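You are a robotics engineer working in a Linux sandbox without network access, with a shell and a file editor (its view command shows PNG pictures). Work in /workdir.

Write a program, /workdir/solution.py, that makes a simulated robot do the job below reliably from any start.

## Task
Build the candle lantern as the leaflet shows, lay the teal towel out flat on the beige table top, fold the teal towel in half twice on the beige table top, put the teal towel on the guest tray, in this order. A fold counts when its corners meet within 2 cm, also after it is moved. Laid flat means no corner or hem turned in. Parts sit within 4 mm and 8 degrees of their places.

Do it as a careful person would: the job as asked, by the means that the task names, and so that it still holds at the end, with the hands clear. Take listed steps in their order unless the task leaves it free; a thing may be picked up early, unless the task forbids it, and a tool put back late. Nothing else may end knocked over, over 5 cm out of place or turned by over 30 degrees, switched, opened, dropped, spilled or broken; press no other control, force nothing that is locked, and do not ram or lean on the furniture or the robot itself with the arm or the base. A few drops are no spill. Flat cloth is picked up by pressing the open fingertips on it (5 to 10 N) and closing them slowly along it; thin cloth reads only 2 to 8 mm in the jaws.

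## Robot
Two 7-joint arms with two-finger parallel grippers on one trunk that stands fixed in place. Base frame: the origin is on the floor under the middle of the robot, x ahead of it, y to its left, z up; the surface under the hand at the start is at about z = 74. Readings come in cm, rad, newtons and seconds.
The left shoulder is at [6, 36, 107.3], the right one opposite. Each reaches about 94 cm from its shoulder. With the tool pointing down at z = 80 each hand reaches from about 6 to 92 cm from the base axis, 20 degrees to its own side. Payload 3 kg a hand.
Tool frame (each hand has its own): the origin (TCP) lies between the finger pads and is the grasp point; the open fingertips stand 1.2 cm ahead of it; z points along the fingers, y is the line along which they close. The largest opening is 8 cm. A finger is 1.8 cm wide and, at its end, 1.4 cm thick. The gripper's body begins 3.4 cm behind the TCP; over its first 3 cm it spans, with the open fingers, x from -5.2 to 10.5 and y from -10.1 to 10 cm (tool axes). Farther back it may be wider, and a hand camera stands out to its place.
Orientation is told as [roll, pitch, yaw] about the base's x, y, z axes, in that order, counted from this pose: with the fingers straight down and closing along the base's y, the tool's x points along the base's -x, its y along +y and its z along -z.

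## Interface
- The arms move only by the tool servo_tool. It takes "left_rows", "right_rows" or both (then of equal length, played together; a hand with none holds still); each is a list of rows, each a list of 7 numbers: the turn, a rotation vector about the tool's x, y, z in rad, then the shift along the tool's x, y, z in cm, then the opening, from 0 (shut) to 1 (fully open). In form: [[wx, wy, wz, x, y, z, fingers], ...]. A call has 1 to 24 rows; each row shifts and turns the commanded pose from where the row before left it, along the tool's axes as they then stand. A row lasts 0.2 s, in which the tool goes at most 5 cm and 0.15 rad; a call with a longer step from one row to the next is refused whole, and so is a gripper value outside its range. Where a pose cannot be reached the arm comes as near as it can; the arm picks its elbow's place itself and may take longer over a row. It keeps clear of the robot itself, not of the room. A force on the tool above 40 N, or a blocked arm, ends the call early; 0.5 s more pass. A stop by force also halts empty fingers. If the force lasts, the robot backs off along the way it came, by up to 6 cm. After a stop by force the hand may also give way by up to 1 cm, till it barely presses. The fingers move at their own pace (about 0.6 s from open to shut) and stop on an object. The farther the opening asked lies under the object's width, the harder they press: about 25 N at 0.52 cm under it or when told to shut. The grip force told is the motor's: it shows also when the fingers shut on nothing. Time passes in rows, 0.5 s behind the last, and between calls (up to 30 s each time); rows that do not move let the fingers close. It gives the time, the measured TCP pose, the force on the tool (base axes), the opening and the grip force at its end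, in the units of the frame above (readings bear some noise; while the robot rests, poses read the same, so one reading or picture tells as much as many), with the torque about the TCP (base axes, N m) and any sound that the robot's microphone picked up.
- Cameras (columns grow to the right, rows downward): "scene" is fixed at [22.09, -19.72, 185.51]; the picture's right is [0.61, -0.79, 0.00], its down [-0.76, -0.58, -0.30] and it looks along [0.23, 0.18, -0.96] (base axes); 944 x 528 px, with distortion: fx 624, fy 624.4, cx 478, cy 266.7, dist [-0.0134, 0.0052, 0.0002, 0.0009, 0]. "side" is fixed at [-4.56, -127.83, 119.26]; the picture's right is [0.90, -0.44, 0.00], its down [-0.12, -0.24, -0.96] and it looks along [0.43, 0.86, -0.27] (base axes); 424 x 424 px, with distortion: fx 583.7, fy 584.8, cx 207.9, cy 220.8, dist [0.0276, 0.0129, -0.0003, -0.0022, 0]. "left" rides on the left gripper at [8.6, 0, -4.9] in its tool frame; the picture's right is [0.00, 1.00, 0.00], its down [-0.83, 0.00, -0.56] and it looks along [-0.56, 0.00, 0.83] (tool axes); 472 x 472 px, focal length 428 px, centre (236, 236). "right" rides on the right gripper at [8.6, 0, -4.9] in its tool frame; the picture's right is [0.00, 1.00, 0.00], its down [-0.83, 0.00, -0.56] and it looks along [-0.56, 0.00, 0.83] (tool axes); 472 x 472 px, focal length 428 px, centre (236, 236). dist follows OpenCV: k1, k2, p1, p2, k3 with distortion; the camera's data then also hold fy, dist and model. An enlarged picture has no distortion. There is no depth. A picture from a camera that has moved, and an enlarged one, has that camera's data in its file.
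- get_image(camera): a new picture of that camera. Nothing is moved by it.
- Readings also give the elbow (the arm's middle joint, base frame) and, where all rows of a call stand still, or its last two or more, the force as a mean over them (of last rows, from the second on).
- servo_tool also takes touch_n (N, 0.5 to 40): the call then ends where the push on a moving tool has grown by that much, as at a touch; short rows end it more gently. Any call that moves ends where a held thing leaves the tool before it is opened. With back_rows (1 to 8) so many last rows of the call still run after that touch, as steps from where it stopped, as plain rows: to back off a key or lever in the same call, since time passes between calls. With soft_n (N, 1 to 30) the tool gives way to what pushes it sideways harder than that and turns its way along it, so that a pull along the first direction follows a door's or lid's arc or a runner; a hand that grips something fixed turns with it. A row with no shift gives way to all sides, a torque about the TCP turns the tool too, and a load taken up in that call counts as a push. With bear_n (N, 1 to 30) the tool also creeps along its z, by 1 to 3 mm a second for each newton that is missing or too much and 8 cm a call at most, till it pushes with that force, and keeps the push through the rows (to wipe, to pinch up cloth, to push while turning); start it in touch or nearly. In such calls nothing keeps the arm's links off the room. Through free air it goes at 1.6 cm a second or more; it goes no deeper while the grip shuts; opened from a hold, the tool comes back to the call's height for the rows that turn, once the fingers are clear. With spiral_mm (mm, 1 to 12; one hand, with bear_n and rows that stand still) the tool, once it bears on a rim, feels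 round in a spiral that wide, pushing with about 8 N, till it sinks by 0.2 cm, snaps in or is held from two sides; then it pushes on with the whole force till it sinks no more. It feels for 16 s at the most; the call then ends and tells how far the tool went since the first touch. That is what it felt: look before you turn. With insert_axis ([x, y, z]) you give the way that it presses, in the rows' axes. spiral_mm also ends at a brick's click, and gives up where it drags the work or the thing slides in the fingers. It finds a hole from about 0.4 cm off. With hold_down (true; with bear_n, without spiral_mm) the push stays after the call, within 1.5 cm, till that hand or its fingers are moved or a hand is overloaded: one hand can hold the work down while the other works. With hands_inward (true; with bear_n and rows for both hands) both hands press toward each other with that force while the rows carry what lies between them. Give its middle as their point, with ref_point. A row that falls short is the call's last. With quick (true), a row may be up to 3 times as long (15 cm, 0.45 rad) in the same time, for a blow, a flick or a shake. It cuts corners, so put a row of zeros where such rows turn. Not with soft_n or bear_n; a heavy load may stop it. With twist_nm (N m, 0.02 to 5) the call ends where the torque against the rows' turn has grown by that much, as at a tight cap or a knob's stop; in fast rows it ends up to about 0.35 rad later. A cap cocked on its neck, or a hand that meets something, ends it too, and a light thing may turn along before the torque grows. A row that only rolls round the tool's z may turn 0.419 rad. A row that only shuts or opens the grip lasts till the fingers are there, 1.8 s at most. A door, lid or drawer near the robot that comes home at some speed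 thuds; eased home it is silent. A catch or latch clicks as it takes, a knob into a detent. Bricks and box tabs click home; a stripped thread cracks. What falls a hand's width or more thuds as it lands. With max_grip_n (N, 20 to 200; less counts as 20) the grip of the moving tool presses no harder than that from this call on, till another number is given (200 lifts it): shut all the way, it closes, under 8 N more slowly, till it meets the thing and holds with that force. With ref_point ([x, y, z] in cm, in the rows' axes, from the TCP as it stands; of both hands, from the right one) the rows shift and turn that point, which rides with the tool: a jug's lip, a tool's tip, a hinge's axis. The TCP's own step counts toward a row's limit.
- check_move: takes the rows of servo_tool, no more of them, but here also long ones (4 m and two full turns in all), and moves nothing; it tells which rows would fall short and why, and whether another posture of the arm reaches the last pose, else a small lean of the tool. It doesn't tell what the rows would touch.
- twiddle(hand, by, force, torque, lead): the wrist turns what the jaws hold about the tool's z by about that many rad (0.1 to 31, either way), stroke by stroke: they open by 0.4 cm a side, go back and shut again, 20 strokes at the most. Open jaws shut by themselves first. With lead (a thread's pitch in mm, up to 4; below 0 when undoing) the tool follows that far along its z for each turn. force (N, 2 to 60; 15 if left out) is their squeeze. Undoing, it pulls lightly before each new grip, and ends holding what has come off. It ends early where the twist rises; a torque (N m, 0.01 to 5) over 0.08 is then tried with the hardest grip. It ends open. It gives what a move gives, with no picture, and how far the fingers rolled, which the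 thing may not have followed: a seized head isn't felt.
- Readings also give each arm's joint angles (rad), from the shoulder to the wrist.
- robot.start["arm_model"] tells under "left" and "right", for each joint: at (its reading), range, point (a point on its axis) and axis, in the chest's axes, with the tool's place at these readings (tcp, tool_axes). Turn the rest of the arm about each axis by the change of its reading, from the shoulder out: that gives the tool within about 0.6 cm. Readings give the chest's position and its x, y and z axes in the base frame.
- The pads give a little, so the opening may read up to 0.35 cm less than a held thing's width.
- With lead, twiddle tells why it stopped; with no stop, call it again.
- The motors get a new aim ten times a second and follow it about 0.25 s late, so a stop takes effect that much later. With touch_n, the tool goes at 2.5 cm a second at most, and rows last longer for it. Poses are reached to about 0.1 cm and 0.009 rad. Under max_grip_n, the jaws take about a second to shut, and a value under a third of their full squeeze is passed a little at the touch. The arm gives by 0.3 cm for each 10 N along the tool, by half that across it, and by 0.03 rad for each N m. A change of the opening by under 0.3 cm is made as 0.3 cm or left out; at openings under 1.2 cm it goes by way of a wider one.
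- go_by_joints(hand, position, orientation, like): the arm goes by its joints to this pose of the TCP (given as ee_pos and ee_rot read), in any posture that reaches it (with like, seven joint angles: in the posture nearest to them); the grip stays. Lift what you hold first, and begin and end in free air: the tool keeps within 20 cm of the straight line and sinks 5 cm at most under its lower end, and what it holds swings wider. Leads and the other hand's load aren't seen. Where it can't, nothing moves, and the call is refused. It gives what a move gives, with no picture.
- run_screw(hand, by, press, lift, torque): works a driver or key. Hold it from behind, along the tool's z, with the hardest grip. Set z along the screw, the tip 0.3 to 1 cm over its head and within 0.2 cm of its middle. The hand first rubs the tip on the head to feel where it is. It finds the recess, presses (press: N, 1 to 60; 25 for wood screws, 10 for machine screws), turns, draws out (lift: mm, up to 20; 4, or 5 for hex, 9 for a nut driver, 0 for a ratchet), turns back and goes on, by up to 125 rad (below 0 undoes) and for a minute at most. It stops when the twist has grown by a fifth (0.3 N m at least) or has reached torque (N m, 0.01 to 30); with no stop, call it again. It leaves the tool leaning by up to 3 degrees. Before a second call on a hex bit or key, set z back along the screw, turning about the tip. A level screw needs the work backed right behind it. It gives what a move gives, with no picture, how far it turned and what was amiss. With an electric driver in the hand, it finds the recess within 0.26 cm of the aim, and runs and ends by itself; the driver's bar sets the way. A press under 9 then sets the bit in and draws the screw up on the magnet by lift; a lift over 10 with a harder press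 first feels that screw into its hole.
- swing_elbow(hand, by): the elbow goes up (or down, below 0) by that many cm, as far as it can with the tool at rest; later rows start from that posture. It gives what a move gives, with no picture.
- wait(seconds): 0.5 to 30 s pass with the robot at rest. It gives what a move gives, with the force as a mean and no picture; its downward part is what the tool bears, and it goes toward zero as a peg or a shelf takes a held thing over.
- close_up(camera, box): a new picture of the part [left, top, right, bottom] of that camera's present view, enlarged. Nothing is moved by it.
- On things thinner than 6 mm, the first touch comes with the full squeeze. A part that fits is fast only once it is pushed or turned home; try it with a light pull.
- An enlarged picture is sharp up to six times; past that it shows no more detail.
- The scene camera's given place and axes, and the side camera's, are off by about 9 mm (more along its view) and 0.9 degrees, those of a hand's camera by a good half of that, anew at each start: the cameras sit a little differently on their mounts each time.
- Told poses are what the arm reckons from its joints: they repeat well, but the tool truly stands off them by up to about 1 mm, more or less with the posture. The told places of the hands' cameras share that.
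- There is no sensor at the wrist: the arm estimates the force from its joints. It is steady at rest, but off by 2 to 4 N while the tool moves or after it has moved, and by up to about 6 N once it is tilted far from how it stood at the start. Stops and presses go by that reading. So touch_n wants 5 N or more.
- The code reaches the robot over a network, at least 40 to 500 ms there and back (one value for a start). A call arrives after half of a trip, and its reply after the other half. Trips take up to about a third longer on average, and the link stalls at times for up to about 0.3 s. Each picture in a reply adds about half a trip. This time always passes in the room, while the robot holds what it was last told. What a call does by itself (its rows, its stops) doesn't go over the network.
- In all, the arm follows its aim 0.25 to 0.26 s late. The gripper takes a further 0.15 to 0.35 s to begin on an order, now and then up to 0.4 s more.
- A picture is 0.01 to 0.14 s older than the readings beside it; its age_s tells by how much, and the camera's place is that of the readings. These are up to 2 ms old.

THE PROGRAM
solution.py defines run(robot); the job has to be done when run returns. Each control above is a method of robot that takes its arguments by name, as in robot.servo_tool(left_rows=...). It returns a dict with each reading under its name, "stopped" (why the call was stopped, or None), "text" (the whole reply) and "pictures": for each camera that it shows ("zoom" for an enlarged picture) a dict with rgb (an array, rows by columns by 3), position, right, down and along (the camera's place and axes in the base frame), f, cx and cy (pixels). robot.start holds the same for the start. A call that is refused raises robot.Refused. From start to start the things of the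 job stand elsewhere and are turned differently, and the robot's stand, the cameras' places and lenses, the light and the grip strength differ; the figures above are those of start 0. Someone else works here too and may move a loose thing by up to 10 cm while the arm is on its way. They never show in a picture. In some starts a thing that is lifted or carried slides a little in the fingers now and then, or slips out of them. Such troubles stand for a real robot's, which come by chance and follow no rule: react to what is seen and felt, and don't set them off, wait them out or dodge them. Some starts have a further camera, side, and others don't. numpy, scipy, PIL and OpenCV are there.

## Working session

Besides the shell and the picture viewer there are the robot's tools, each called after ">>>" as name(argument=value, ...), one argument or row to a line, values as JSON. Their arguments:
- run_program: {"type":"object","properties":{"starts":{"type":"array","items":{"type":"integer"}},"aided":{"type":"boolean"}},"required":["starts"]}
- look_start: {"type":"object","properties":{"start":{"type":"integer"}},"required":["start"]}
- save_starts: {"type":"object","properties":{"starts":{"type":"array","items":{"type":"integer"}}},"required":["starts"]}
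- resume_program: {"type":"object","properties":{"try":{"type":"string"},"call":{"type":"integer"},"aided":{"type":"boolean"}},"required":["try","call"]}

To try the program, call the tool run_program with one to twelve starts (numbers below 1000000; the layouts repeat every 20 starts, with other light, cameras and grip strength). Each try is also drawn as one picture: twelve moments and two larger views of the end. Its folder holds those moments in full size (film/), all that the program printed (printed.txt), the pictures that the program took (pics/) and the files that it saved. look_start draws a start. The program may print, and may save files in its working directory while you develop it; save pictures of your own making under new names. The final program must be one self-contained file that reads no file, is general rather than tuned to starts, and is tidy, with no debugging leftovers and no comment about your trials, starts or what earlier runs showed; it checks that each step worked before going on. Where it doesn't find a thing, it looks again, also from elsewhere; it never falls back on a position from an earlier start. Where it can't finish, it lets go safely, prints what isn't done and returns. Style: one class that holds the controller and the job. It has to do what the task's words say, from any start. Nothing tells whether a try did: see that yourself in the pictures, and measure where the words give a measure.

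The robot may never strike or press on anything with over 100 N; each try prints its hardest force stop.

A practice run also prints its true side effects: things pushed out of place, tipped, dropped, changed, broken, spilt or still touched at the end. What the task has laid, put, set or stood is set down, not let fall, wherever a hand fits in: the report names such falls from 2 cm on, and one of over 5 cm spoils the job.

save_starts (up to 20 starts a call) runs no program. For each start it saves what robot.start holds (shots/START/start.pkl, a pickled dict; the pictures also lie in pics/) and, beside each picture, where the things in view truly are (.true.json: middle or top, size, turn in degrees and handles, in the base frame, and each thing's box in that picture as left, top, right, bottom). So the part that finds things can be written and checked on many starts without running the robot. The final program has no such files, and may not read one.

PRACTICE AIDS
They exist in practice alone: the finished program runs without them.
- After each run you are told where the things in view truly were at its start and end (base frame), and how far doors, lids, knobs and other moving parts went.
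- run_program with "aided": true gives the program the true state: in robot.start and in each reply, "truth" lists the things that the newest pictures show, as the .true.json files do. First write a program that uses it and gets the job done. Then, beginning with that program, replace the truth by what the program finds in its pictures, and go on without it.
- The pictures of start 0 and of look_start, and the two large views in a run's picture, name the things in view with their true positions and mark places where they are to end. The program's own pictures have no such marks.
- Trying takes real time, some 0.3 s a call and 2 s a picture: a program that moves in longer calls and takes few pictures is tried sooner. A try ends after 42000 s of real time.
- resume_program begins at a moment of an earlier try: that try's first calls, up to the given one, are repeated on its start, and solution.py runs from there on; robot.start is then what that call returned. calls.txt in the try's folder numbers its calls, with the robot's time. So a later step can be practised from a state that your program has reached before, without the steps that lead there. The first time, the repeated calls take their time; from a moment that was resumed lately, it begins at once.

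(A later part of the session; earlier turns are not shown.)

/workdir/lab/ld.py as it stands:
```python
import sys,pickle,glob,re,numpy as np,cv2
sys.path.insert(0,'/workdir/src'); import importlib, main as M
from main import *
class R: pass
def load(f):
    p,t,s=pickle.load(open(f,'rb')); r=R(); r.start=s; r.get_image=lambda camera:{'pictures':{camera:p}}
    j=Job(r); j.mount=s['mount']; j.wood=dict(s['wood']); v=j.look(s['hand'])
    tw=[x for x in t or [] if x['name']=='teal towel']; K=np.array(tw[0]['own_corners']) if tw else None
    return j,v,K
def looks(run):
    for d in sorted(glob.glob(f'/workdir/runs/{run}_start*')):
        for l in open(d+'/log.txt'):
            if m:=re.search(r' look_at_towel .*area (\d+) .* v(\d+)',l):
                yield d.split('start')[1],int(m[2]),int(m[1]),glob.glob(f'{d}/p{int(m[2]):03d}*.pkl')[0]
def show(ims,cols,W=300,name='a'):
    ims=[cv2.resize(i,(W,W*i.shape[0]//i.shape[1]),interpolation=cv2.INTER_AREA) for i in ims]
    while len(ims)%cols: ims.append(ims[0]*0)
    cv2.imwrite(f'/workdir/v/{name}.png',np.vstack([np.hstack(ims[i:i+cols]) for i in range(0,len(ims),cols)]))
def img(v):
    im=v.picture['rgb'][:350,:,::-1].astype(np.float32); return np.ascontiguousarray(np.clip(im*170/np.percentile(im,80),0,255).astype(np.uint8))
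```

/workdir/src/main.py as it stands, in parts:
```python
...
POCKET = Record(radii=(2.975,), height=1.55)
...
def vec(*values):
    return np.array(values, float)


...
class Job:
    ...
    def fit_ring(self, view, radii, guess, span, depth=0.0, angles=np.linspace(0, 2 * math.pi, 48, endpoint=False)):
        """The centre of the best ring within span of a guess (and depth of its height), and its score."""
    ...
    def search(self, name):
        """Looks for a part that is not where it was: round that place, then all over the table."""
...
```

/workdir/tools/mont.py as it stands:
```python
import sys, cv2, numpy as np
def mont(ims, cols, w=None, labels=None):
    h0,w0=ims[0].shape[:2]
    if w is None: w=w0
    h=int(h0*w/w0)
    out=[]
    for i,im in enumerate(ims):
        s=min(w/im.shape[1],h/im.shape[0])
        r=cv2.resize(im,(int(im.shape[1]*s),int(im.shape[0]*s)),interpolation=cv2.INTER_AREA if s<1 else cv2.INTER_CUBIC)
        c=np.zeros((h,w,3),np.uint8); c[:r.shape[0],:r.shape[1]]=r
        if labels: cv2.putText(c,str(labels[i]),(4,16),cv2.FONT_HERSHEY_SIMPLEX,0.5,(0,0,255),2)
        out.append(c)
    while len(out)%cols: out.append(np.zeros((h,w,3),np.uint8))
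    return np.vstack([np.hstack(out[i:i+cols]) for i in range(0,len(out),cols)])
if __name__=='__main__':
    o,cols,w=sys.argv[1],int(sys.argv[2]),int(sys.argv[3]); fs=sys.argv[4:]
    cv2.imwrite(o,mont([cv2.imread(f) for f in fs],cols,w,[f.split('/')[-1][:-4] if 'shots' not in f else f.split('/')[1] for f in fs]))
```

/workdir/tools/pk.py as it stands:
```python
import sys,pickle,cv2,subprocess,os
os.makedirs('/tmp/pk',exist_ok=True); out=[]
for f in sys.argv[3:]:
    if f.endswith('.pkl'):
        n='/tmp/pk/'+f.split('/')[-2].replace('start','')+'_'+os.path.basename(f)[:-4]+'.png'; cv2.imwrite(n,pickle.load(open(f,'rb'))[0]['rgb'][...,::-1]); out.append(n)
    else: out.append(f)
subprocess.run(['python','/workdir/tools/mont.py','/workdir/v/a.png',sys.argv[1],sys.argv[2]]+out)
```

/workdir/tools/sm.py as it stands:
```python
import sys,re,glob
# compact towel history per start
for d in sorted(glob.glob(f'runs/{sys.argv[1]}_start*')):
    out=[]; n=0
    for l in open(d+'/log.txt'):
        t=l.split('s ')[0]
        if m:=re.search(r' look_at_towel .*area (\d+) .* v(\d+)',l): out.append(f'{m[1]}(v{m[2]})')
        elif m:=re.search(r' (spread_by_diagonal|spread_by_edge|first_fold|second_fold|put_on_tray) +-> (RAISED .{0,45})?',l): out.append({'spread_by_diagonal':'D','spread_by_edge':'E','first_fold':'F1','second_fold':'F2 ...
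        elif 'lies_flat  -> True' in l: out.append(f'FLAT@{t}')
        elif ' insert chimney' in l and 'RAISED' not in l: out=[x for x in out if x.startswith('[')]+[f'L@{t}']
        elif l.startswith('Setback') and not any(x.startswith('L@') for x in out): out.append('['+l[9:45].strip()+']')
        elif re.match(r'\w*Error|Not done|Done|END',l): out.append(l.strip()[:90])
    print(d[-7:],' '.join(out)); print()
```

```bash
cd /workdir/lab; cat > t1.py <<'E'
from ld import *
# per trail: holder-corner distance, tip-corner distance, geometric hang estimate, next span
for run in sys.argv[1:]:
  for d in sorted(glob.glob(f'/workdir/runs/{run}_start*')):
    L=open(d+'/log.txt').read().split('\n'); P=[(pickle.load(open(f,'rb'))[2]['t'],f) for f in sorted(glob.glob(d+'/p*trail*.pkl'))]; out=[]
    for i,l in enumerate(L):
        if 'spread_by_diagonal' in l: out.append('|')
        if m:=re.search(r'(\d+)s .* trail (\w+) -> \(point=\[([-\d. ]+)\].*angle=(\d+)',l):
            f=[f for t,f in P if t<int(m[1])+1][-1]; p,t,s=pickle.load(open(f,'rb')); K=np.array([x for x in t if x['name']=='teal towel'][0]['own_corners'])
            H=np.array(s[m[2]+'_ee_pos']); tip=np.array(m[3].split(),float); dh=np.linalg.norm(K-H,axis=1); dt=np.linalg.norm(K[:,:2]-tip,axis=1); k=dt.argmin()
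            sp=next((re.search(r'-> (\S+)',x)[1][:4] for x in L[i:] if ' stretch ' in x),'?')
            out.append(f'h{dh.argmin()}:{dh.min():.0f}>t{k}:{dt.min():.1f}/{np.sort(dt)[1]:.0f} z{K[k,2]-74:.1f} a{m[4]} s{sp};')
    print(d[-2:],*out)
E
python3 t1.py 041 042
```

```text
60 h1:3>t3:0.5/9 z0.3 a113 s40.0; h3:3>t1:0.3/4 z0.3 a116 s51.8; | h1:18>t3:1.5/13 z0.3 a120 s41.0; h3:4>t1:0.3/17 z0.7 a103 s52.1; | h1:14>t3:0.9/2 z2.0 a124 s32.2; h0:3>t1:12.0/13 z0.4 a129 s37.8; h1:12>t3:0.7/12 z0.9 a101 s?; | | |
61 h3:2>t1:10.1/18 z0.5 a148 s44.1; h1:8>t3:0.2/11 z0.3 a111 s45.6; | h2:4>t0:9.4/19 z0.3 a132 s44.7; h0:7>t2:5.0/8 z0.3 a136 s35.3; h3:2>t1:4.4/10 z0.3 a151 s34.5; h0:9>t3:7.2/13 z0.3 a110 s36.2; | h1:3>t3:5.1/16 z0.3 a123 s43.0; h3:3>t1:0.4/9 z1.2 a111 s43.6; h1:3>t3:4.8/17 z0.7 a143 s44.2; |
62 h2:3>t0:0.4/24 z0.3 a107 s49.9; | h1:2>t2:0.2/8 z0.3 a104 s37.8; h2:3>t0:9.2/12 z0.3 a120 s42.8; h1:9>t3:3.5/9 z1.2 a117 s39.2; h3:2>t1:9.3/18 z0.2 a115 s39.8; | h2:4>t0:2.6/16 z0.4 a138 s43.9; h0:4>t2:0.3/19 z0.4 a119 s46.2; |
64 | h1:3>t3:0.4/17 z0.5 a118 s52.0; | h2:4>t1:2.2/3 z2.2 a104 s40.3; h1:2>t2:0.2/10 z0.3 a123 s41.6; h2:3>t0:0.7/3 z0.3 a95 s41.5; | h2:7>t0:9.6/11 z0.3 a120 s36.6; h1:7>t2:6.0/14 z0.3 a143 s39.9; h2:4>t1:5.1/7 z1.1 a153 s27.3; h1:10>t2:4.5/18 z0.7 a129 s27.0; |
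65 h2:5>t0:0.2/17 z0.3 a105 s49.7; | h1:12>t3:0.5/4 z0.7 a105 s33.8; h3:3>t1:0.3/18 z0.7 a107 s53.7; | h1:15>t2:0.8/10 z3.1 a131 s26.7; h2:3>t0:3.5/16 z0.3 a136 s47.3; |
67 h2:4>t0:0.3/16 z0.3 a105 s50.4; | h3:5>t0:0.4/15 z1.2 a82 s36.1; h0:2>t2:0.3/11 z0.3 a113 s44.6; h2:3>t0:0.4/6 z0.4 a128 s36.6; h0:5>t2:9.6/11 z0.3 a129 s35.2; |
68 h3:2>t1:9.3/13 z0.3 a140 s34.5; h0:11>t3:1.2/6 z0.3 a112 s41.2; h3:5>t1:8.8/12 z0.4 a129 s42.4; | h3:15>t1:0.4/10 z0.3 a112 s40.3; h1:3>t3:9.0/19 z0.7 a133 s48.0; |
70 h2:6>t0:12.5/14 z0.3 a138 s39.5; h0:11>t2:0.1/12 z0.3 a122 s44.1; h2:3>t0:0.3/3 z0.3 a111 s40.0; | h3:3>t1:1.7/20 z0.3 a113 s46.4; h1:4>t2:0.5/7 z0.8 a97 s38.6; h2:4>t1:9.8/19 z0.3 a125 s40.9; | h2:17>t0:0.6/4 z2.2 a120 s35.2; h0:4>t2:0.6/13 z0.4 a115 s52.7; | h3:2>t1:0.3/14 z1.7 a127 s46.1; h0:14>t3:0.3/7 z0.5 a122 s46.8; | | |
73 h3:3>t0:0.6/15 z1.5 a101 s27.4; h0:3>t3:5.3/8 z1.2 a120 s43.4; h2:11>t0:4.1/11 z0.3 a138 s31.2; h0:4>t2:0.3/17 z0.5 a111 s37.2; | h0:15>t2:0.3/11 z1.3 a113 s35.2; h2:4>t0:7.6/11 z0.3 a117 s41.7; h1:7>t3:0.9/3 z0.8 a98 s44.1; |
74 h2:4>t0:0.4/18 z0.3 a112 s51.0; | h3:14>t1:0.3/4 z0.3 a112 s32.9; h1:3>t3:3.2/21 z0.3 a108 s49.6; | h0:4>t2:4.5/21 z0.3 a138 s44.8; h2:7>t0:8.2/9 z0.3 a114 s33.2; h1:7>t2:0.4/22 z0.4 a110 s40.7; | | |
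75 h2:6>t0:0.1/11 z0.3 a101 s47.9; | h1:3>t3:0.9/16 z0.4 a153 s42.7; h3:9>t0:10.9/18 z0.3 a125 s36.0; h0:7>t3:0.5/9 z0.3 a115 sRAIS; | h1:12>t3:5.0/6 z0.5 a150 s27.5; h0:7>t3:3.3/9 z1.2 a146 s36.1; h3:4>t1:6.5/11 z0.3 a135 s40.6; |
78 h3:2>t1:10.2/19 z0.5 a136 s44.6; h1:9>t3:0.4/10 z1.1 a120 s45.2; | h3:19>t1:0.2/13 z1.4 a125 s34.9; h1:9>t3:5.5/14 z0.3 a153 s44.0; h3:6>t1:0.2/15 z0.3 a118 s49.3; | h1:3>t3:1.8/25 z0.3 a116 s49.1; |
80 h2:4>t0:0.4/8 z0.3 a116 s37.9; h0:2>t2:11.0/12 z0.3 a138 s38.4; h2:10>t0:0.3/14 z0.3 a114 s40.4; | | h2:6>t0:5.0/12 z0.3 a143 s46.0; h0:3>t2:11.2/12 z0.3 a151 s40.3; | | |
81 h2:6>t0:0.0/16 z0.3 a104 s46.6; h0:3>t3:7.5/11 z0.4 a154 s42.2; h2:5>t0:0.1/17 z0.5 a103 s42.8; | h1:2>t3:0.3/20 z0.3 a120 s53.8; |
83 h2:5>t0:8.5/20 z0.3 a140 s44.1; h0:8>t2:2.4/14 z0.3 a101 s45.3; |
84 h2:4>t0:0.5/13 z0.3 a107 s51.9; | h2:6>t0:3.8/18 z0.3 a127 s50.6; |
86 h2:6>t0:0.4/22 z0.3 a110 s50.0; | h1:2>t3:0.5/16 z0.8 a115 s49.9; |
88 h2:6>t0:7.9/18 z0.3 a145 s42.9; h0:5>t2:4.8/7 z0.3 a145 s44.7; h2:4>t0:0.1/6 z0.4 a110 s43.1; |
89 h2:4>t0:0.2/10 z0.3 a113 s41.2; h0:3>t2:8.4/9 z0.3 a136 s43.1; h2:5>t0:0.3/20 z0.9 a104 s45.1; | h1:2>t3:0.3/24 z0.3 a114 s52.6; |
91 h2:6>t0:9.0/10 z0.3 a152 s38.5; h0:5>t3:3.1/18 z0.4 a122 s35.5; h3:3>t1:9.3/14 z0.6 a147 s41.4; |
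92 h2:5>t0:3.5/14 z0.3 a110 s43.3; h0:3>t2:7.6/12 z0.3 a131 s42.2; h2:4>t0:3.4/8 z0.3 a110 s45.9; | h1:2>t3:0.4/9 z0.7 a114 s43.5; h3:11>t1:3.9/19 z0.3 a139 s40.4; h1:6>t3:5.6/18 z0.7 a122 s43.2; | | | |
94 h3:13>t1:0.3/4 z0.7 a116 s30.8; h2:3>t0:2.9/12 z0.3 a109 s45.6; | h2:10>t1:0.3/11 z0.7 a110 s38.2; h1:3>t3:0.4/6 z0.5 a110 s36.9; h3:3>t1:0.3/15 z0.3 a98 s36.7; | | |
96 | h1:6>t3:0.4/23 z0.3 a113 s44.0; h3:4>t1:10.1/18 z0.5 a141 s44.4; h1:8>t2:7.7/10 z0.3 a147 s35.3; h2:6>t1:0.4/6 z0.3 a119 s38.4; | h2:10>t0:9.7/15 z0.3 a109 s36.1; h0:7>t2:3.1/4 z0.3 a147 s?; | | |
99
```

```bash
cd /workdir; python3 tools/sm.py 041 | grep -v '^$' | cut -c1-330; python3 tools/sm.py 042 | grep -v '^$' | cut -c1-330
```

```text
start60 L@188 355(v39) D 540(v46) E 1283(v47) FLAT@366 674(v48) F1 376(v49) F2 355(v50) TRAY 343(v53) D 717(v59) E 1271(v60) E 1286(v61) FLAT@678 673(v62) F1 353(v63) F2 336(v64) TRAY 325(v67) D TimeoutError: cap END 961.3 real 7024
start61 [the candle is no longer where it was] L@265 355(v46) D 779(v52) D 586(v64) D 864(v72) E 1093(v73) E 1301(v74) FLAT@904 679(v75) F1 374(v76) F2 377(v77) TRAY END 1010.4 real 6872
start62 [the cup is no longer where it was] [stopped in row 5 (left hand): the fo] [the fingers met something on the way] [the fingers met something on the way] [the fingers met something on the way] L@275 374(v57) D 746(v61) E 1016(v62) E 1291(v63) FLAT@454 680(v64) F1 366(v65) F2 357(v66) D 800(v76) D 673(v82) E 1296(v83) FLAT
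start64 [the chimney is no longer where it wa] L@244 369(v45) D!stopped in row 3 (left hand): the held thing! 382(v47) D 731(v51) E!stopped in row 6 (right hand): the held thing! 361(v52) D 468(v61) D 428(v74) E 639(v75) E 1199(v76) E 1238(v77) E TimeoutError: cap END 960.6 real 6694
start65 L@202 434(v42) D 734(v46) E 1292(v47) FLAT@312 675(v48) F1 F2!the towel slipped out of the fingers! 285(v49) D 720(v56) E!stopped in row 4 (right hand): the held thing! 436(v57) D 730(v64) E 1224(v65) E 1268(v66) FLAT@771 679(v67) F1 378(v68) F2 359(v69) TRAY!the folded towel measures 25.2 by 17.7 cm! END 875.8 real 5986
start67 L@231 406(v41) D 699(v46) E 1267(v47) FLAT@373 663(v48) F1 386(v49) F2!the folded towel measures 23.2 by 19.6 cm! 380(v50) D 541(v61) E 637(v62) E 1127(v63) E 1256(v64) E 1277(v65) FLAT@861 674(v66) F1 392(v67) F2!the folded towel measures 23.3 by 20.0 cm! END 938.1 real 6139
start68 [the candle is no longer where it was] L@216 366(v43) D 848(v51) E 1294(v52) FLAT@432 675(v53) F1 379(v54) F2 359(v55) TRAY 353(v57) D 783(v64) E 1298(v65) FLAT@739 686(v66) F1 367(v67) F2 361(v68) TRAY END 840.8 real 5695
start70 L@180 358(v39) D 525(v47) D 479(v56) E 746(v57) E 1293(v58) FLAT@624 702(v59) F1 380(v60) F2 372(v61) TRAY 361(v64) D 663(v71) D TimeoutError: cap END 961.5 real 7294
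start73 L@248 403(v47) D 356(v61) D 676(v70) E 1067(v71) E 1298(v72) FLAT@818 681(v73) F1 365(v74) F2 359(v75) TRAY END 921.2 real 7070
start74 [the cup is no longer where it was] L@262 386(v46) D 753(v51) E 1269(v52) E 1289(v53) FLAT@441 679(v54) F1 F2!the towel slipped out of the fingers! 429(v55) D 711(v62) D 488(v74) E 730(v75) E 1157(v76) E TimeoutError: cap END 962.0 real 6770
start75 [stopped in row 8 (left hand): the he] [the candle is no longer where it was] L@247 427(v48) D 686(v52) D!stopped in row 6 (right hand): the held thing! 307(v60) D 541(v70) E 1062(v71) E 1241(v72) E 1290(v73) FLAT@828 703(v74) F1 F2!the towel slipped out of the fingers! END 905.4 real 6695
start78 L@183 365(v38) D 735(v44) E 1280(v45) FLAT@336 674(v46) F1 372(v47) F2 363(v48) TRAY!the folded towel measures 25.3 by 17.0 cm! 353(v51) D 758(v59) E 999(v60) D 673(v64) E 1130(v65) E 1295(v66) FLAT@832 684(v67) F1 366(v68) F2 371(v69) TRAY END 931.1 real 6555
start80 L@202 353(v38) D 558(v47) D!stopped in row 14 (right hand): the held thin! 290(v49) D TimeoutError: cap END 533.3 real 3383
start81 L@213 353(v39) D 682(v47) D 671(v51) E 1284(v52) FLAT@492 676(v53) F1 662(v55) 354(v56) F2 END 690.1 real 3633
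start83 L@225 365(v42) D 603(v52) E 1268(v53) FLAT@454 686(v54) F1 690(v56) F2!stopped in row 6 (left hand): the force on th! RuntimeError: stopped in row 6 (left hand): the force on the tool passed its limit at 40 N END 570.3 real 2743
start84 L@217 370(v39) D 738(v44) E 1200(v45) E!stopped in row 8 (left hand): the force on th! 1205(v46) E!stopped in row 8 (left hand): the force on th! 1206(v47) D 709(v51) E 1217(v52) E TimeoutError: cap END 548.9 real 2730
start86 L@237 347(v41) D 615(v45) D 700(v49) E 1290(v50) FLAT@433 678(v51) F1 663(v53) 349(v54) F2 END 625.3 real 3031
start88 L@187 364(v37) D 750(v46) E 1294(v47) FLAT@408 672(v48) F1 664(v50) 359(v51) F2 END 622.5 real 3375
start89 L@298 360(v39) D 619(v47) D 625(v51) E TimeoutError: cap END 631.3 real 3483
start91 [the candle is no longer where it was] L@236 362(v45) D 798(v54) E 1271(v55) FLAT@458 668(v56) F1 670(v58) 362(v59) F2 END 662.9 real 3455
start92 L@210 372(v41) D 785(v49) D 573(v57) D TimeoutError: cap END 540.5 real 3390
start94 [the cup is no longer where it was] L@243 386(v46) D 543(v53) E 427(v55) E!the towel lies out of reach! 428(v57) D TimeoutError: cap END 573.7 real 3106
start96 [stopped in row 6 (right hand): the h] [the cup is no longer where it was] [the cup is no longer where it was] L@282 369(v58) D!the towel lies out of reach! 453(v62) D 375(v72) D TimeoutError: cap END 612.5 real 3442
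start99 RuntimeError: the tray's pocket was not found END 78.7 real 194
```

```bash
cd /workdir; cut -c1-260 runs/042_start99/log.txt | head -30; echo; grep -n -B6 -A3 '!! ' runs/042_start84/log.txt | cut -c1-330 | head -60
```

```text
4s #3  find_tray  -> v1 (middle=[50.30 -43.10] length=33.20 width=21.20 axis=[1.00 -0.00])T[50.4, -43.5, 75.1] tilt 0 yaw -90.0
4s #4  find_edges  -> None near 28.2 wall 56.4 T[63.4, -9.0, 74.0]
12s #12  part_views  -> (v3 v4 v5 v6) 
12s #12  find_edges  -> None near 28.4 wall 56.6 T[63.4, -9.0, 74.0]
15s #14  find_leaflet 0.6 -> None (foot=[68.40 2.00] back=[0.98 -0.21])T[77.7, -0.1, 87.3] tilt 0 yaw -102.0
15s #14  find_parts  -> {cup:[56.10 22.00 74.00] can:[41.40 37.00 74.00] chi:[40.20 22.90 74.00]} T[56.5, 21.8, 75.1] T[41.8, 36.8, 76.7] T[40.5, 22.6, 78.2]
31s #24  calibrate right -> False [0.000 0.000 0.000 0.000 0.000 0.000]
37s #26  find_tray  -> v13 (middle=[50.10 -43.30] length=33.20 width=21.20 axis=[1.00 -0.00])T[50.4, -43.5, 75.1] tilt 0 yaw -90.0
52s #36  calibrate right -> False [0.000 0.000 0.000 0.000 0.000 0.000]
58s #38  find_tray  -> v19 (middle=[50.10 -43.30] length=33.20 width=21.20 axis=[1.00 -0.00])T[50.4, -43.5, 75.1] tilt 0 yaw -90.0
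73s #48  calibrate right -> False [0.000 0.000 0.000 0.000 0.000 0.000]
79s #50  find_tray  -> v25 (middle=[50.10 -43.30] length=33.20 width=21.20 axis=[1.00 0.00])T[50.4, -43.5, 75.1] tilt 0 yaw -90.0
79s #50 survey  -> RAISED the tray's pocket was not found 
Traceback (most recent call last):
  File "solution.py", line 1228, in run
    try: _job(j)
         ~~~~^^^
  File "solution.py", line 1293, in _job
    j.build_lantern(); _CAP=j.state['t']+330
    ~~~~~~~~~~~~~~~^^
  File "solution.py", line 655, in build_lantern
    self.survey()
    ~~~~~~~~~~~^^
  File "solution.py", line 1181, in w
    r=fn(self,*a,**k); out=_f(r);
  File "solution.py", line 488, in survey
    raise RuntimeError("the tray's pocket was not found")
RuntimeError: the tray's pocket was not found
END 78.7 real 194

45-217s #136   sight_ring right -> ([58.97 -33.44 83.35] v38) 
46-217s #136  seated chimney -> True 
47-217s #136 insert chimney 0.1 -> None T[58.8, -33.5, 79.2] tilt 0 yaw 4.0T[45.4, -33.5, 75.1] tilt 0 yaw -90.0 | R[61.5 -33.5 96.3] g7.99 f[-3 -2 0]
48-220s #138 look_at_towel  -> towel(area 370 24.0x23.6 at [43.8 2.3] ax [-0.83 0.56] tips [30 4]103 [50 12]106 [45 -13]107 [29 -2]121 [52 10]127 [39 12]137 [34 6]138) v39 T [37.0 6.9 0.3] [49.7 12.5 0.7] [45.3 -13.3 0.3] [30.0 3.9 0.8] open 0.29
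49-220s #138 lies_flat  -> False 
50-220s #138 long_edge  -> None 
51:   !! #144 stopped in row 3 (right hand): the held thing left the tool; the commanded pose is now the measured one
52-236s #145   pinch 5.0 -> (right) [37.0 6.9 0.3] [49.7 12.5 0.7] [46.6 -14.0 0.3] [30.3 3.9 1.1] open 0.32 | R[45.6 -9.8 77.6] g0.0 f[-2 0 1]
53-254s #151   pinch 6.0 -> () [37.0 6.9 0.3] [49.7 12.5 0.7] [46.2 -14.1 4.3] [30.3 3.7 1.7] open 0.29 | R[46.3 -10.0 77.2] g0.64 f[-3 -1 3]
54-254s #151  take_tip right -> 0.00 
--
68-340s #185   release 2.4 -> None [54.8 28.7 0.3] [31.0 27.3 1.7] [30.7 -14.0 3.1] [48.9 -15.2 1.4] open 0.88 | L[30.1 25.9 76.6] g2.42 f[-1 0 1] R[30.1 -11.7 76.6] g2.24 f[-2 -1 2]
69-342s #186  turn_out 2.4 -> None [55.0 28.4 0.3] [25.9 28.5 1.5] [23.9 -14.4 0.3] [48.0 -15.3 1.4] open 0.93 | L[25.2 25.9 84.6] g2.42 f[1 -0 -2] R[25.2 -11.7 84.6] g2.24 f[-1 -1 2]
70-342s #186 spread_by_edge  -> None 
71-355s #191 look_at_towel  -> towel(area 1200 44.9x30.0 at [39.3 7.0] ax [0.07 1.00] tips [26 28]112 [24 -14]114 [55 28]115 [48 -15]115) v45 T [55.0 28.4 0.3] [25.9 28.5 1.5] [23.9 -14.4 0.3] [48.0 -15.3 1.4] open 0.93
72-355s #191 lies_flat  -> False 
73-355s #191 long_edge  -> (cost=-17.02 turn=0.03 outward=[-1.00 0.03]) 
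74:   !! #194 stopped in row 8 (left hand): the force on the tool passed its limit at 47 N (the readings are from after the 
75-362s #194  pinch 4.4 3.3 -> RAISED stopped in row 8 (left hand): the force on the tool passed i [55.0 28.4 0.3] [25.9 28.5 1.5] [24.0 -14.5 0.3] [48.1 -15.3 1.4] open 0.93 | L[27.1 26.0 75.7] g4.4 f[-1 -0 -0] R[24.9 -11.8 75.8] g4.38 f[-3 -1 3]
76-362s #194 spread_by_edge  -> RAISED stopped in row 8 (left hand): the force on the tool passed i 
77-Setback: stopped in row 8 (left hand): the force on the tool passed its limit at 47 N (the readings are from after the stop); the commanded pose is now the measured one
78-381s #201 let_go  -> None 
79-384s #203 look_at_towel  -> towel(area 1205 45.3x29.7 at [39.4 6.9] ax [0.07 1.00] tips [25 -15]111 [48 -16]112 [55 28]113 [26 28]115) v46 T [55.0 28.4 0.3] [26.3 28.6 1.5] [24.4 -14.5 0.3] [48.3 -15.3 1.4] open 0.93
80-384s #203 lies_flat  -> False 
81-384s #203 long_edge  -> (cost=-17.22 turn=0.03 outward=[-1.00 0.03]) 
82:   !! #206 stopped in row 8 (left hand): the force on the tool passed its limit at 40 N (the readings are from after the 
83-392s #206  pinch 4.4 3.3 -> RAISED stopped in row 8 (left hand): the force on the tool passed i [55.0 28.4 0.3] [26.3 28.6 1.5] [24.7 -14.6 0.3] [48.3 -15.3 1.4] open 0.93 | L[27.6 26.0 75.8] g4.4 f[0 0 2] R[25.6 -12.0 75.9] g4.38 f[-2 -0 3]
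84-392s #206 spread_by_edge  -> RAISED stopped in row 8 (left hand): the force on the tool passed i 
85-Setback: stopped in row 8 (left hand): the force on the tool passed its limit at 40 N (the readings are from after the stop); the commanded pose is now the measured one
```

```bash
cd /workdir; ls runs/042_start99/*.pkl | head -30 | xargs -n1 basename | tr '\n' ' '; python3 tools/pk.py 5 300 $(ls runs/042_start99/p*.pkl | sed -n '1p;8,16p')
```

```text
p001_find_tray_r.pkl p002_survey_l.pkl p003_part_views_l.pkl p004_part_views_l.pkl p005_part_views_l.pkl p006_part_views_l.pkl p007_survey_r.pkl p008_survey_r.pkl p009_survey_r.pkl p010_survey_r.pkl p011_survey_r.pkl p012_survey_r.pkl p013_find_tray_r.pkl p014_survey_r.pkl p015_survey_r.pkl p016_survey_r.pkl p017_survey_r.pkl p018_survey_r.pkl p019_find_tray_r.pkl p020_survey_r.pkl p021_survey_r.pkl p022_survey_r.pkl p023_survey_r.pkl p024_survey_r.pkl p025_find_tray_r.pkl 
```

View /workdir/v/a.png

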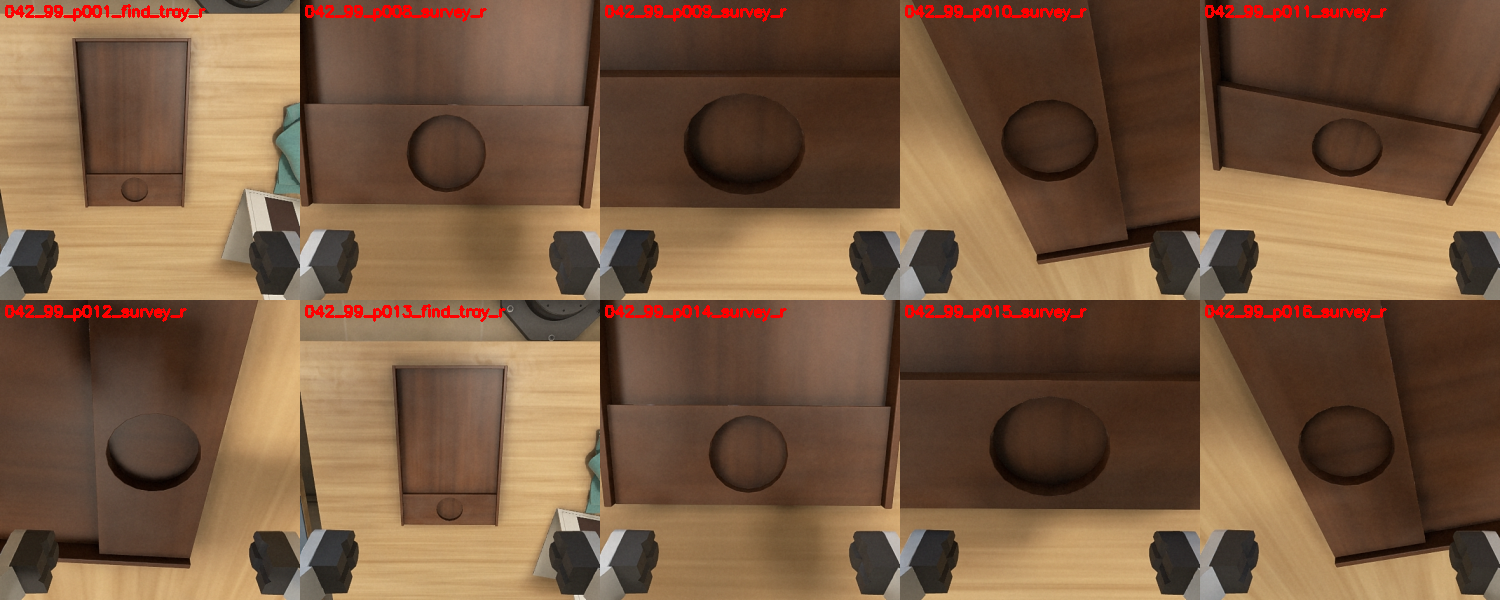

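```bash
cd /workdir/lab; cat > c1.py <<'E'
from ld import *
fs=sorted(glob.glob('/workdir/runs/042_start99/p*.pkl')); fs=[fs[0]]+fs[7:12]
for f in fs:
    j,v,K=load(f); print(f[-22:],j.fit_ring(v,POCKET.radii,vec(63.8,-43.1,75.55),1.8,1.0), j.fit_ring(v,POCKET.radii,vec(63.9,-43.5,75.55),1.0,0))
E
python3 c1.py; grep -h 'calibrate' ../runs/04[012]_*/log.txt | grep -c False; grep -h 'calibrate' ../runs/04[012]_*/log.txt | grep -c True; grep -h 'calibrate.*False' ../runs/04[012]_*/log.txt
```

```text
9/p001_find_tray_r.pkl (array([ 64.12222222, -43.36666667,  74.41666667]), np.float32(0.8163131)) (array([ 63.61111111, -43.32222222,  75.55      ]), np.float32(0.79705906))
rt99/p008_survey_r.pkl (array([ 63.63333333, -43.22222222,  74.56111111]), np.float32(0.46448365)) (array([ 63.61111111, -42.63333333,  75.55      ]), np.float32(0.420186))
rt99/p009_survey_r.pkl (array([ 64.15555556, -42.36666667,  74.55      ]), np.float32(0.38699296)) (array([ 64.5 , -43.1 ,  75.55]), np.float32(0.31564605))
rt99/p010_survey_r.pkl (array([ 63.58888889, -43.        ,  74.82777778]), np.float32(0.42881516)) (array([ 64.38888889, -43.66666667,  75.55      ]), np.float32(0.396161))
rt99/p011_survey_r.pkl (array([ 64.53333333, -43.26666667,  74.41666667]), np.float32(0.52196234)) (array([ 63.53333333, -43.33333333,  75.55      ]), np.float32(0.49108753))
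rt99/p012_survey_r.pkl (array([ 64.06666667, -44.13333333,  74.41666667]), np.float32(0.46158466)) (array([ 64.64444444, -42.42222222,  75.55      ]), np.float32(0.40506515))
3
70
31s #24  calibrate right -> False [0.000 0.000 0.000 0.000 0.000 0.000]
52s #36  calibrate right -> False [0.000 0.000 0.000 0.000 0.000 0.000]
73s #48  calibrate right -> False [0.000 0.000 0.000 0.000 0.000 0.000]
```

```bash
cd /workdir/lab; cat > c2.py <<'E'
from ld import *
for d in sorted(glob.glob('/workdir/runs/04[012]_start*')):
    f=sorted(glob.glob(d+'/p*.pkl'))[0]; p,t,s=pickle.load(open(f,'rb'))
    tr=[x for x in t if 'tray' in x['name']]
    l=open(d+'/log.txt').readline()
    print(d[-11:],{k:(round(v,1) if isinstance(v,float) else v) for k,v in p.items() if k not in('rgb','position','right','down','along','age_s')},p['rgb'].shape,tr[0].get('size'),re.search(r'length=\S+ width=\S+',l)[0])
E
python3 c2.py
```

```text
040_start40 {'f': 427.6, 'cx': 236.0, 'cy': 236.0} (472, 472, 3) [20.6, 26.5] length=34.60 width=22.20
040_start42 {'f': 427.6, 'cx': 236.0, 'cy': 236.0} (472, 472, 3) [20.6, 26.5] length=35.00 width=22.20
040_start43 {'f': 427.6, 'cx': 236.0, 'cy': 236.0} (472, 472, 3) [20.6, 26.5] length=34.40 width=22.20
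040_start44 {'f': 427.6, 'cx': 236.0, 'cy': 236.0} (472, 472, 3) [20.6, 26.5] length=34.60 width=22.00
040_start46 {'f': 427.6, 'cx': 236.0, 'cy': 236.0} (472, 472, 3) [20.6, 26.5] length=34.40 width=22.20
040_start48 {'f': 427.6, 'cx': 236.0, 'cy': 236.0} (472, 472, 3) [20.6, 26.5] length=34.00 width=21.80
040_start49 {'f': 427.6, 'cx': 236.0, 'cy': 236.0} (472, 472, 3) [20.6, 26.5] length=34.40 width=22.00
040_start51 {'f': 427.6, 'cx': 236.0, 'cy': 236.0} (472, 472, 3) [20.6, 26.5] length=34.40 width=22.00
040_start53 {'f': 427.6, 'cx': 236.0, 'cy': 236.0} (472, 472, 3) [20.6, 26.5] length=34.40 width=22.20
040_start54 {'f': 427.6, 'cx': 236.0, 'cy': 236.0} (472, 472, 3) [20.6, 26.5] length=34.20 width=21.80
040_start58 {'f': 427.6, 'cx': 236.0, 'cy': 236.0} (472, 472, 3) [20.6, 26.5] length=34.00 width=22.00
040_start59 {'f': 427.6, 'cx': 236.0, 'cy': 236.0} (472, 472, 3) [20.6, 26.5] length=34.40 width=22.00
041_start60 {'f': 427.6, 'cx': 236.0, 'cy': 236.0} (472, 472, 3) [20.6, 26.5] length=35.00 width=22.60
041_start61 {'f': 427.6, 'cx': 236.0, 'cy': 236.0} (472, 472, 3) [20.6, 26.5] length=34.20 width=21.80
041_start62 {'f': 427.6, 'cx': 236.0, 'cy': 236.0} (472, 472, 3) [20.6, 26.5] length=34.60 width=22.20
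041_start64 {'f': 427.6, 'cx': 236.0, 'cy': 236.0} (472, 472, 3) [20.6, 26.5] length=35.40 width=22.60
041_start65 {'f': 427.6, 'cx': 236.0, 'cy': 236.0} (472, 472, 3) [20.6, 26.5] length=34.00 width=21.60
041_start67 {'f': 427.6, 'cx': 236.0, 'cy': 236.0} (472, 472, 3) [20.6, 26.5] length=34.00 width=21.80
041_start68 {'f': 427.6, 'cx': 236.0, 'cy': 236.0} (472, 472, 3) [20.6, 26.5] length=35.38 width=22.59
041_start70 {'f': 427.6, 'cx': 236.0, 'cy': 236.0} (472, 472, 3) [20.6, 26.5] length=35.20 width=22.40
041_start73 {'f': 427.6, 'cx': 236.0, 'cy': 236.0} (472, 472, 3) [20.6, 26.5] length=34.80 width=22.00
041_start74 {'f': 427.6, 'cx': 236.0, 'cy': 236.0} (472, 472, 3) [20.6, 26.5] length=34.00 width=21.80
041_start75 {'f': 427.6, 'cx': 236.0, 'cy': 236.0} (472, 472, 3) [20.6, 26.5] length=34.20 width=21.80
041_start78 {'f': 427.6, 'cx': 236.0, 'cy': 236.0} (472, 472, 3) [20.6, 26.5] length=34.20 width=22.20
042_start80 {'f': 427.6, 'cx': 236.0, 'cy': 236.0} (472, 472, 3) [20.6, 26.5] length=34.40 width=22.00
042_start81 {'f': 427.6, 'cx': 236.0, 'cy': 236.0} (472, 472, 3) [20.6, 26.5] length=34.81 width=22.36
042_start83 {'f': 427.6, 'cx': 236.0, 'cy': 236.0} (472, 472, 3) [20.6, 26.5] length=34.60 width=22.00
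042_start84 {'f': 427.6, 'cx': 236.0, 'cy': 236.0} (472, 472, 3) [20.6, 26.5] length=35.00 width=22.20
042_start86 {'f': 427.6, 'cx': 236.0, 'cy': 236.0} (472, 472, 3) [20.6, 26.5] length=34.20 width=21.80
042_start88 {'f': 427.6, 'cx': 236.0, 'cy': 236.0} (472, 472, 3) [20.6, 26.5] length=34.20 width=21.80
042_start89 {'f': 427.6, 'cx': 236.0, 'cy': 236.0} (472, 472, 3) [20.6, 26.5] length=35.00 width=22.40
042_start91 {'f': 427.6, 'cx': 236.0, 'cy': 236.0} (472, 472, 3) [20.6, 26.5] length=34.80 width=22.20
042_start92 {'f': 427.6, 'cx': 236.0, 'cy': 236.0} (472, 472, 3) [20.6, 26.5] length=34.40 width=22.00
042_start94 {'f': 427.6, 'cx': 236.0, 'cy': 236.0} (472, 472, 3) [20.6, 26.5] length=34.20 width=22.00
042_start96 {'f': 427.6, 'cx': 236.0, 'cy': 236.0} (472, 472, 3) [20.6, 26.5] length=34.60 width=22.20
042_start99 {'f': 427.6, 'cx': 236.0, 'cy': 236.0} (472, 472, 3) [20.6, 26.5] length=33.20 width=21.20
```

```bash
cd /workdir/lab; cat > c1.py <<'E'
from ld import *
import time
fs=sorted(glob.glob('/workdir/runs/042_start99/p*.pkl')); fs=[fs[0]]+fs[7:12]
for f in fs:
    j,v,K=load(f); t=time.time(); print(f[-22:],j.fit_ring(v,POCKET.radii,vec(63.8,-43.1,75.55),2.5,3.0),time.time()-t)
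E
python3 c1.py; grep -h 'calibrate.*True' ../runs/04[012]_*/log.txt | sed 's/.*\[//; s/\]//' | python3 -c "
import sys,numpy as np
a=np.loadtxt(sys.stdin); print(a.std(0).round(3),np.abs(a).max(0),a.mean(0).round(3))"
```

```text
9/p001_find_tray_r.pkl (array([ 64.4       , -43.4       ,  73.79444444]), np.float32(0.8189083)) 1.1336283683776855
rt99/p008_survey_r.pkl (array([ 64.44444444, -43.4       ,  73.29444444]), np.float32(0.90053385)) 1.129763126373291
rt99/p009_survey_r.pkl (array([ 65.33333333, -43.42222222,  73.62777778]), np.float32(0.83731836)) 1.1809794902801514
rt99/p010_survey_r.pkl (array([ 64.2       , -42.24444444,  73.61666667]), np.float32(0.90086174)) 1.1065878868103027
rt99/p011_survey_r.pkl (array([ 65.34444444, -43.15555556,  73.51666667]), np.float32(0.88187677)) 1.1296818256378174
rt99/p012_survey_r.pkl (array([ 64.27777778, -44.76666667,  73.72777778]), np.float32(0.82679826)) 1.1909446716308594
[0.309 0.263 0.461 0.004 0.004 0.001] [0.841 0.739 1.098 0.015 0.013 0.003] [ 0.007  0.073  0.007  0.001 -0.001  0.   ]
```

```bash
cd /workdir; grep -E '^(19[1-6]|20[4-7]) ' runs/042_start84/arm.txt | cut -c1-260; grep -E '^ *(194|206)\b' runs/042_start84/calls.txt | cut -c1-400; echo; grep -n -B4 -A3 '!! .*force' runs/042_start83/log.txt | cut -c1-300; echo; grep -B3 'out of reach' runs/042_start9[46]/log.txt | grep -v Setback | cut -c1-330
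```

```text
192 358.2 ['spread_by_edge'] [28.21, 26.28, 89.02] [1.6, 40.0, 139.4] [-0.4, -1.0, 0.9] 4.99 [25.69, -11.53, 89.09] [-7.6, -29.09, 136.19] [-2.9, -0.7, 0.8] 4.97 [0.661, -0.436, -0.058, 3.033, -0.529, 0.88, -0.576]
193 360.3 ['pinch'] [27.22, 26.0, 78.24] [14.31, 29.19, 138.08] [0.0, 0.9, 0.5] 4.4 [25.06, -11.77, 78.32] [7.62, -20.5, 136.02] [-3.7, 0.2, 0.2] 4.38 [1.121, 0.091, -0.586, 2.985, -1.016, 0.445, -0.049]
194 362.4 ['pinch'] [27.14, 26.01, 75.74] [16.31, 25.0, 136.28] [-0.9, -0.4, -0.4] 4.4 [24.95, -11.84, 75.83] [5.1, -16.2, 133.3] [-3.3, -1.3, 3.0] 4.38 [1.124, 0.244, -0.576, 2.941, -1.066, 0.33, 0.033]
195 363.6 ['let_go'] [27.14, 25.97, 75.78] [16.18, 25.1, 136.32] [-1.6, -0.8, 0.2] 7.39 [24.95, -11.84, 75.83] [5.1, -16.2, 133.3] [-3.2, -1.3, 2.9] 4.38 [1.122, 0.241, -0.574, 2.943, -1.063, 0.332, 0.028]
196 366.9 ['let_go'] [54.05, 29.95, 91.91] [14.91, 26.7, 137.29] [-1.3, 0.2, -1.4] 7.39 [24.95, -11.85, 75.85] [5.2, -16.21, 133.3] [-2.1, -1.3, 3.0] 4.38 [1.45, 0.239, -1.213, 2.426, -0.361, 0.691, -1.054]
204 387.9 ['spread_by_edge'] [28.62, 26.29, 88.96] [0.49, 37.8, 139.4] [0.4, 0.5, 0.0] 4.99 [26.5, -11.89, 89.07] [1.2, -35.11, 139.59] [-1.8, 0.9, 1.7] 4.97 [0.496, -0.429, 0.129, 3.033, -0.44, 0.84, -0.648]
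205 390.3 ['pinch'] [27.57, 25.98, 78.24] [14.81, 29.81, 138.1] [-0.6, 0.1, -0.4] 4.4 [25.58, -11.94, 78.29] [19.6, -29.99, 136.42] [-1.7, -0.9, 1.6] 4.38 [0.888, 0.086, -0.368, 2.972, -1.045, 0.461, -0.031]
206 392.4 ['pinch'] [27.64, 25.99, 75.76] [17.51, 26.6, 136.41] [0.2, 0.4, 2.1] 4.4 [25.63, -12.03, 75.86] [22.89, -29.09, 134.41] [-2.0, -0.5, 3.1] 4.38 [0.89, 0.225, -0.375, 2.922, -1.141, 0.379, 0.079]
207 394.0 ['let_go'] [27.62, 25.99, 75.81] [17.5, 26.7, 136.38] [-0.4, 0.5, 1.8] 7.39 [25.62, -12.02, 75.9] [22.81, -29.1, 134.39] [-1.9, -0.7, 2.2] 4.38 [0.888, 0.222, -0.375, 2.923, -1.136, 0.38, 0.072]
194 362.4 s servo_tool
206 392.4 s servo_tool

94-DATA {"tag": "stroke", "t": 553.4, "v": 55, "K": [[69.5, 9.5, 0.9], [39.9, 10.1, 0.3], [42.4, 12.6, 0.3], [71.6, 8.5, 0.3]], "O": [2, 1, 0, 3], "top": 2.1, "name": "dragx", "xy": [65.1, 7.2], "shift": [1.95, 0.0], "h": 1.0, "z": 1.03, "hit": false, "f0": [-0.1, 0.4, 2.3], "f1": [-1.7, -0.9, 2.5],
95-DATA {"tag": "stroke", "t": 561.1, "v": 55, "K": [[69.5, 9.5, 0.9], [39.9, 10.1, 0.3], [42.4, 12.6, 0.3], [71.6, 8.5, 0.3]], "O": [2, 1, 0, 3], "top": 2.1, "name": "rollf", "xy": [69.05, -9.0], "shift": [0.0, -2.6], "h": 1.75, "z": 1.74, "hit": false, "f0": [-0.1, 0.3, 1.6], "f1": [0.9, 1.8, 0.7]
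96-564s #278 look_at_towel  -> towel(area 690 31.9x23.2 at [55.0 -0.2] ax [-1.00 0.10] tips [39 -10]104 [68 -13]106 [72 8]118 [40 10]121 [43 12]122) v56 T [69.5 9.5 0.9] [39.9 10.1 0.3] [42.4 12.6 0.3] [71.6 8.5 0.3] open 0.53
97-DATA {"tag": "half2", "t": 563.8, "v": 56, "K": [[69.5, 9.5, 0.9], [39.9, 10.1, 0.3], [42.4, 12.6, 0.3], [71.6, 8.5, 0.3]], "O": [2, 1, 0, 3], "top": 2.1}
98:   !! #280 stopped in row 6 (left hand): the force on the tool passed its limit at 40 N (the readings are from after the 
99-570s #280  pinch 5.4 2.8 -> RAISED stopped in row 6 (left hand): the force on the tool passed i [69.5 9.5 0.9] [39.9 10.1 0.3] [42.4 12.6 0.3] [71.6 8.5 0.3] open 0.53 | L[69.4 5.6 79.3] g5.41 f[0 0 1] R[67.2 -10.7 79.2] g5.38 f[0 0 -0]
100-570s #280 second_fold  -> RAISED stopped in row 6 (left hand): the force on the tool passed i 
101-DATA {"tag": "packet", "t": 570.3, "v": 56, "K": [[69.5, 9.5, 0.9], [39.9, 10.1, 0.3], [42.4, 12.6, 0.3], [71.6, 8.5, 0.3]], "O": [2, 1, 0, 3], "top": 2.1}

runs/042_start94/log.txt-402s #214 lies_flat  -> False 
runs/042_start94/log.txt-402s #214 long_edge  -> (cost=-38.53 turn=-0.06 outward=[1.00 0.06]) 
runs/042_start94/log.txt-   SHORT left ['pinch'] [84.8 25.2 78.3] [84.6 25.1 79.7] [0.08, 1.395, 0.063, 0.494, 0.103, 1.311, -1.445]
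runs/042_start94/log.txt:407s #216  pinch 4.4 3.3 -> RAISED the towel lies out of reach [81.1 -23.7 0.8] [84.0 -10.3 0.3] [84.8 28.1 0.3] [82.9 6.2 0.3] open 0.35 | L[84.6 25.1 79.7] g4.37 f[0 -0 -0] R[82.4 -11.6 78.3] g4.4 f[-0 -0 -0]
runs/042_start94/log.txt:407s #216 spread_by_edge  -> RAISED the towel lies out of reach 
--
runs/042_start96/log.txt-288s #183 long_edge  -> None 
runs/042_start96/log.txt-302s #189   pinch 5.0 -> (right) [58.0 -3.8 0.3] [65.6 7.1 1.2] [76.1 -19.4 0.3] [53.5 -19.9 0.3] open 0.35 | R[73.5 -14.3 77.3] g0.0 f[-0 1 0]
runs/042_start96/log.txt-   SHORT right ['pinch'] [74.6 -16.1 80.4] [74.3 -15.8 85.0] [-0.67, 1.724, 1.63, 1.47, -1.518, 1.433, -3.649]
runs/042_start96/log.txt:310s #192   pinch 6.0 -> RAISED the towel lies out of reach [58.0 -3.8 0.3] [65.6 7.1 1.2] [76.1 -19.4 0.3] [53.5 -19.9 0.3] open 0.35 | R[74.3 -15.8 85.0] g5.99 f[-0 0 -0]
runs/042_start96/log.txt:310s #192  take_tip right -> RAISED the towel lies out of reach 
runs/042_start96/log.txt:310s #192 spread_by_diagonal  -> RAISED the towel lies out of reach 
```

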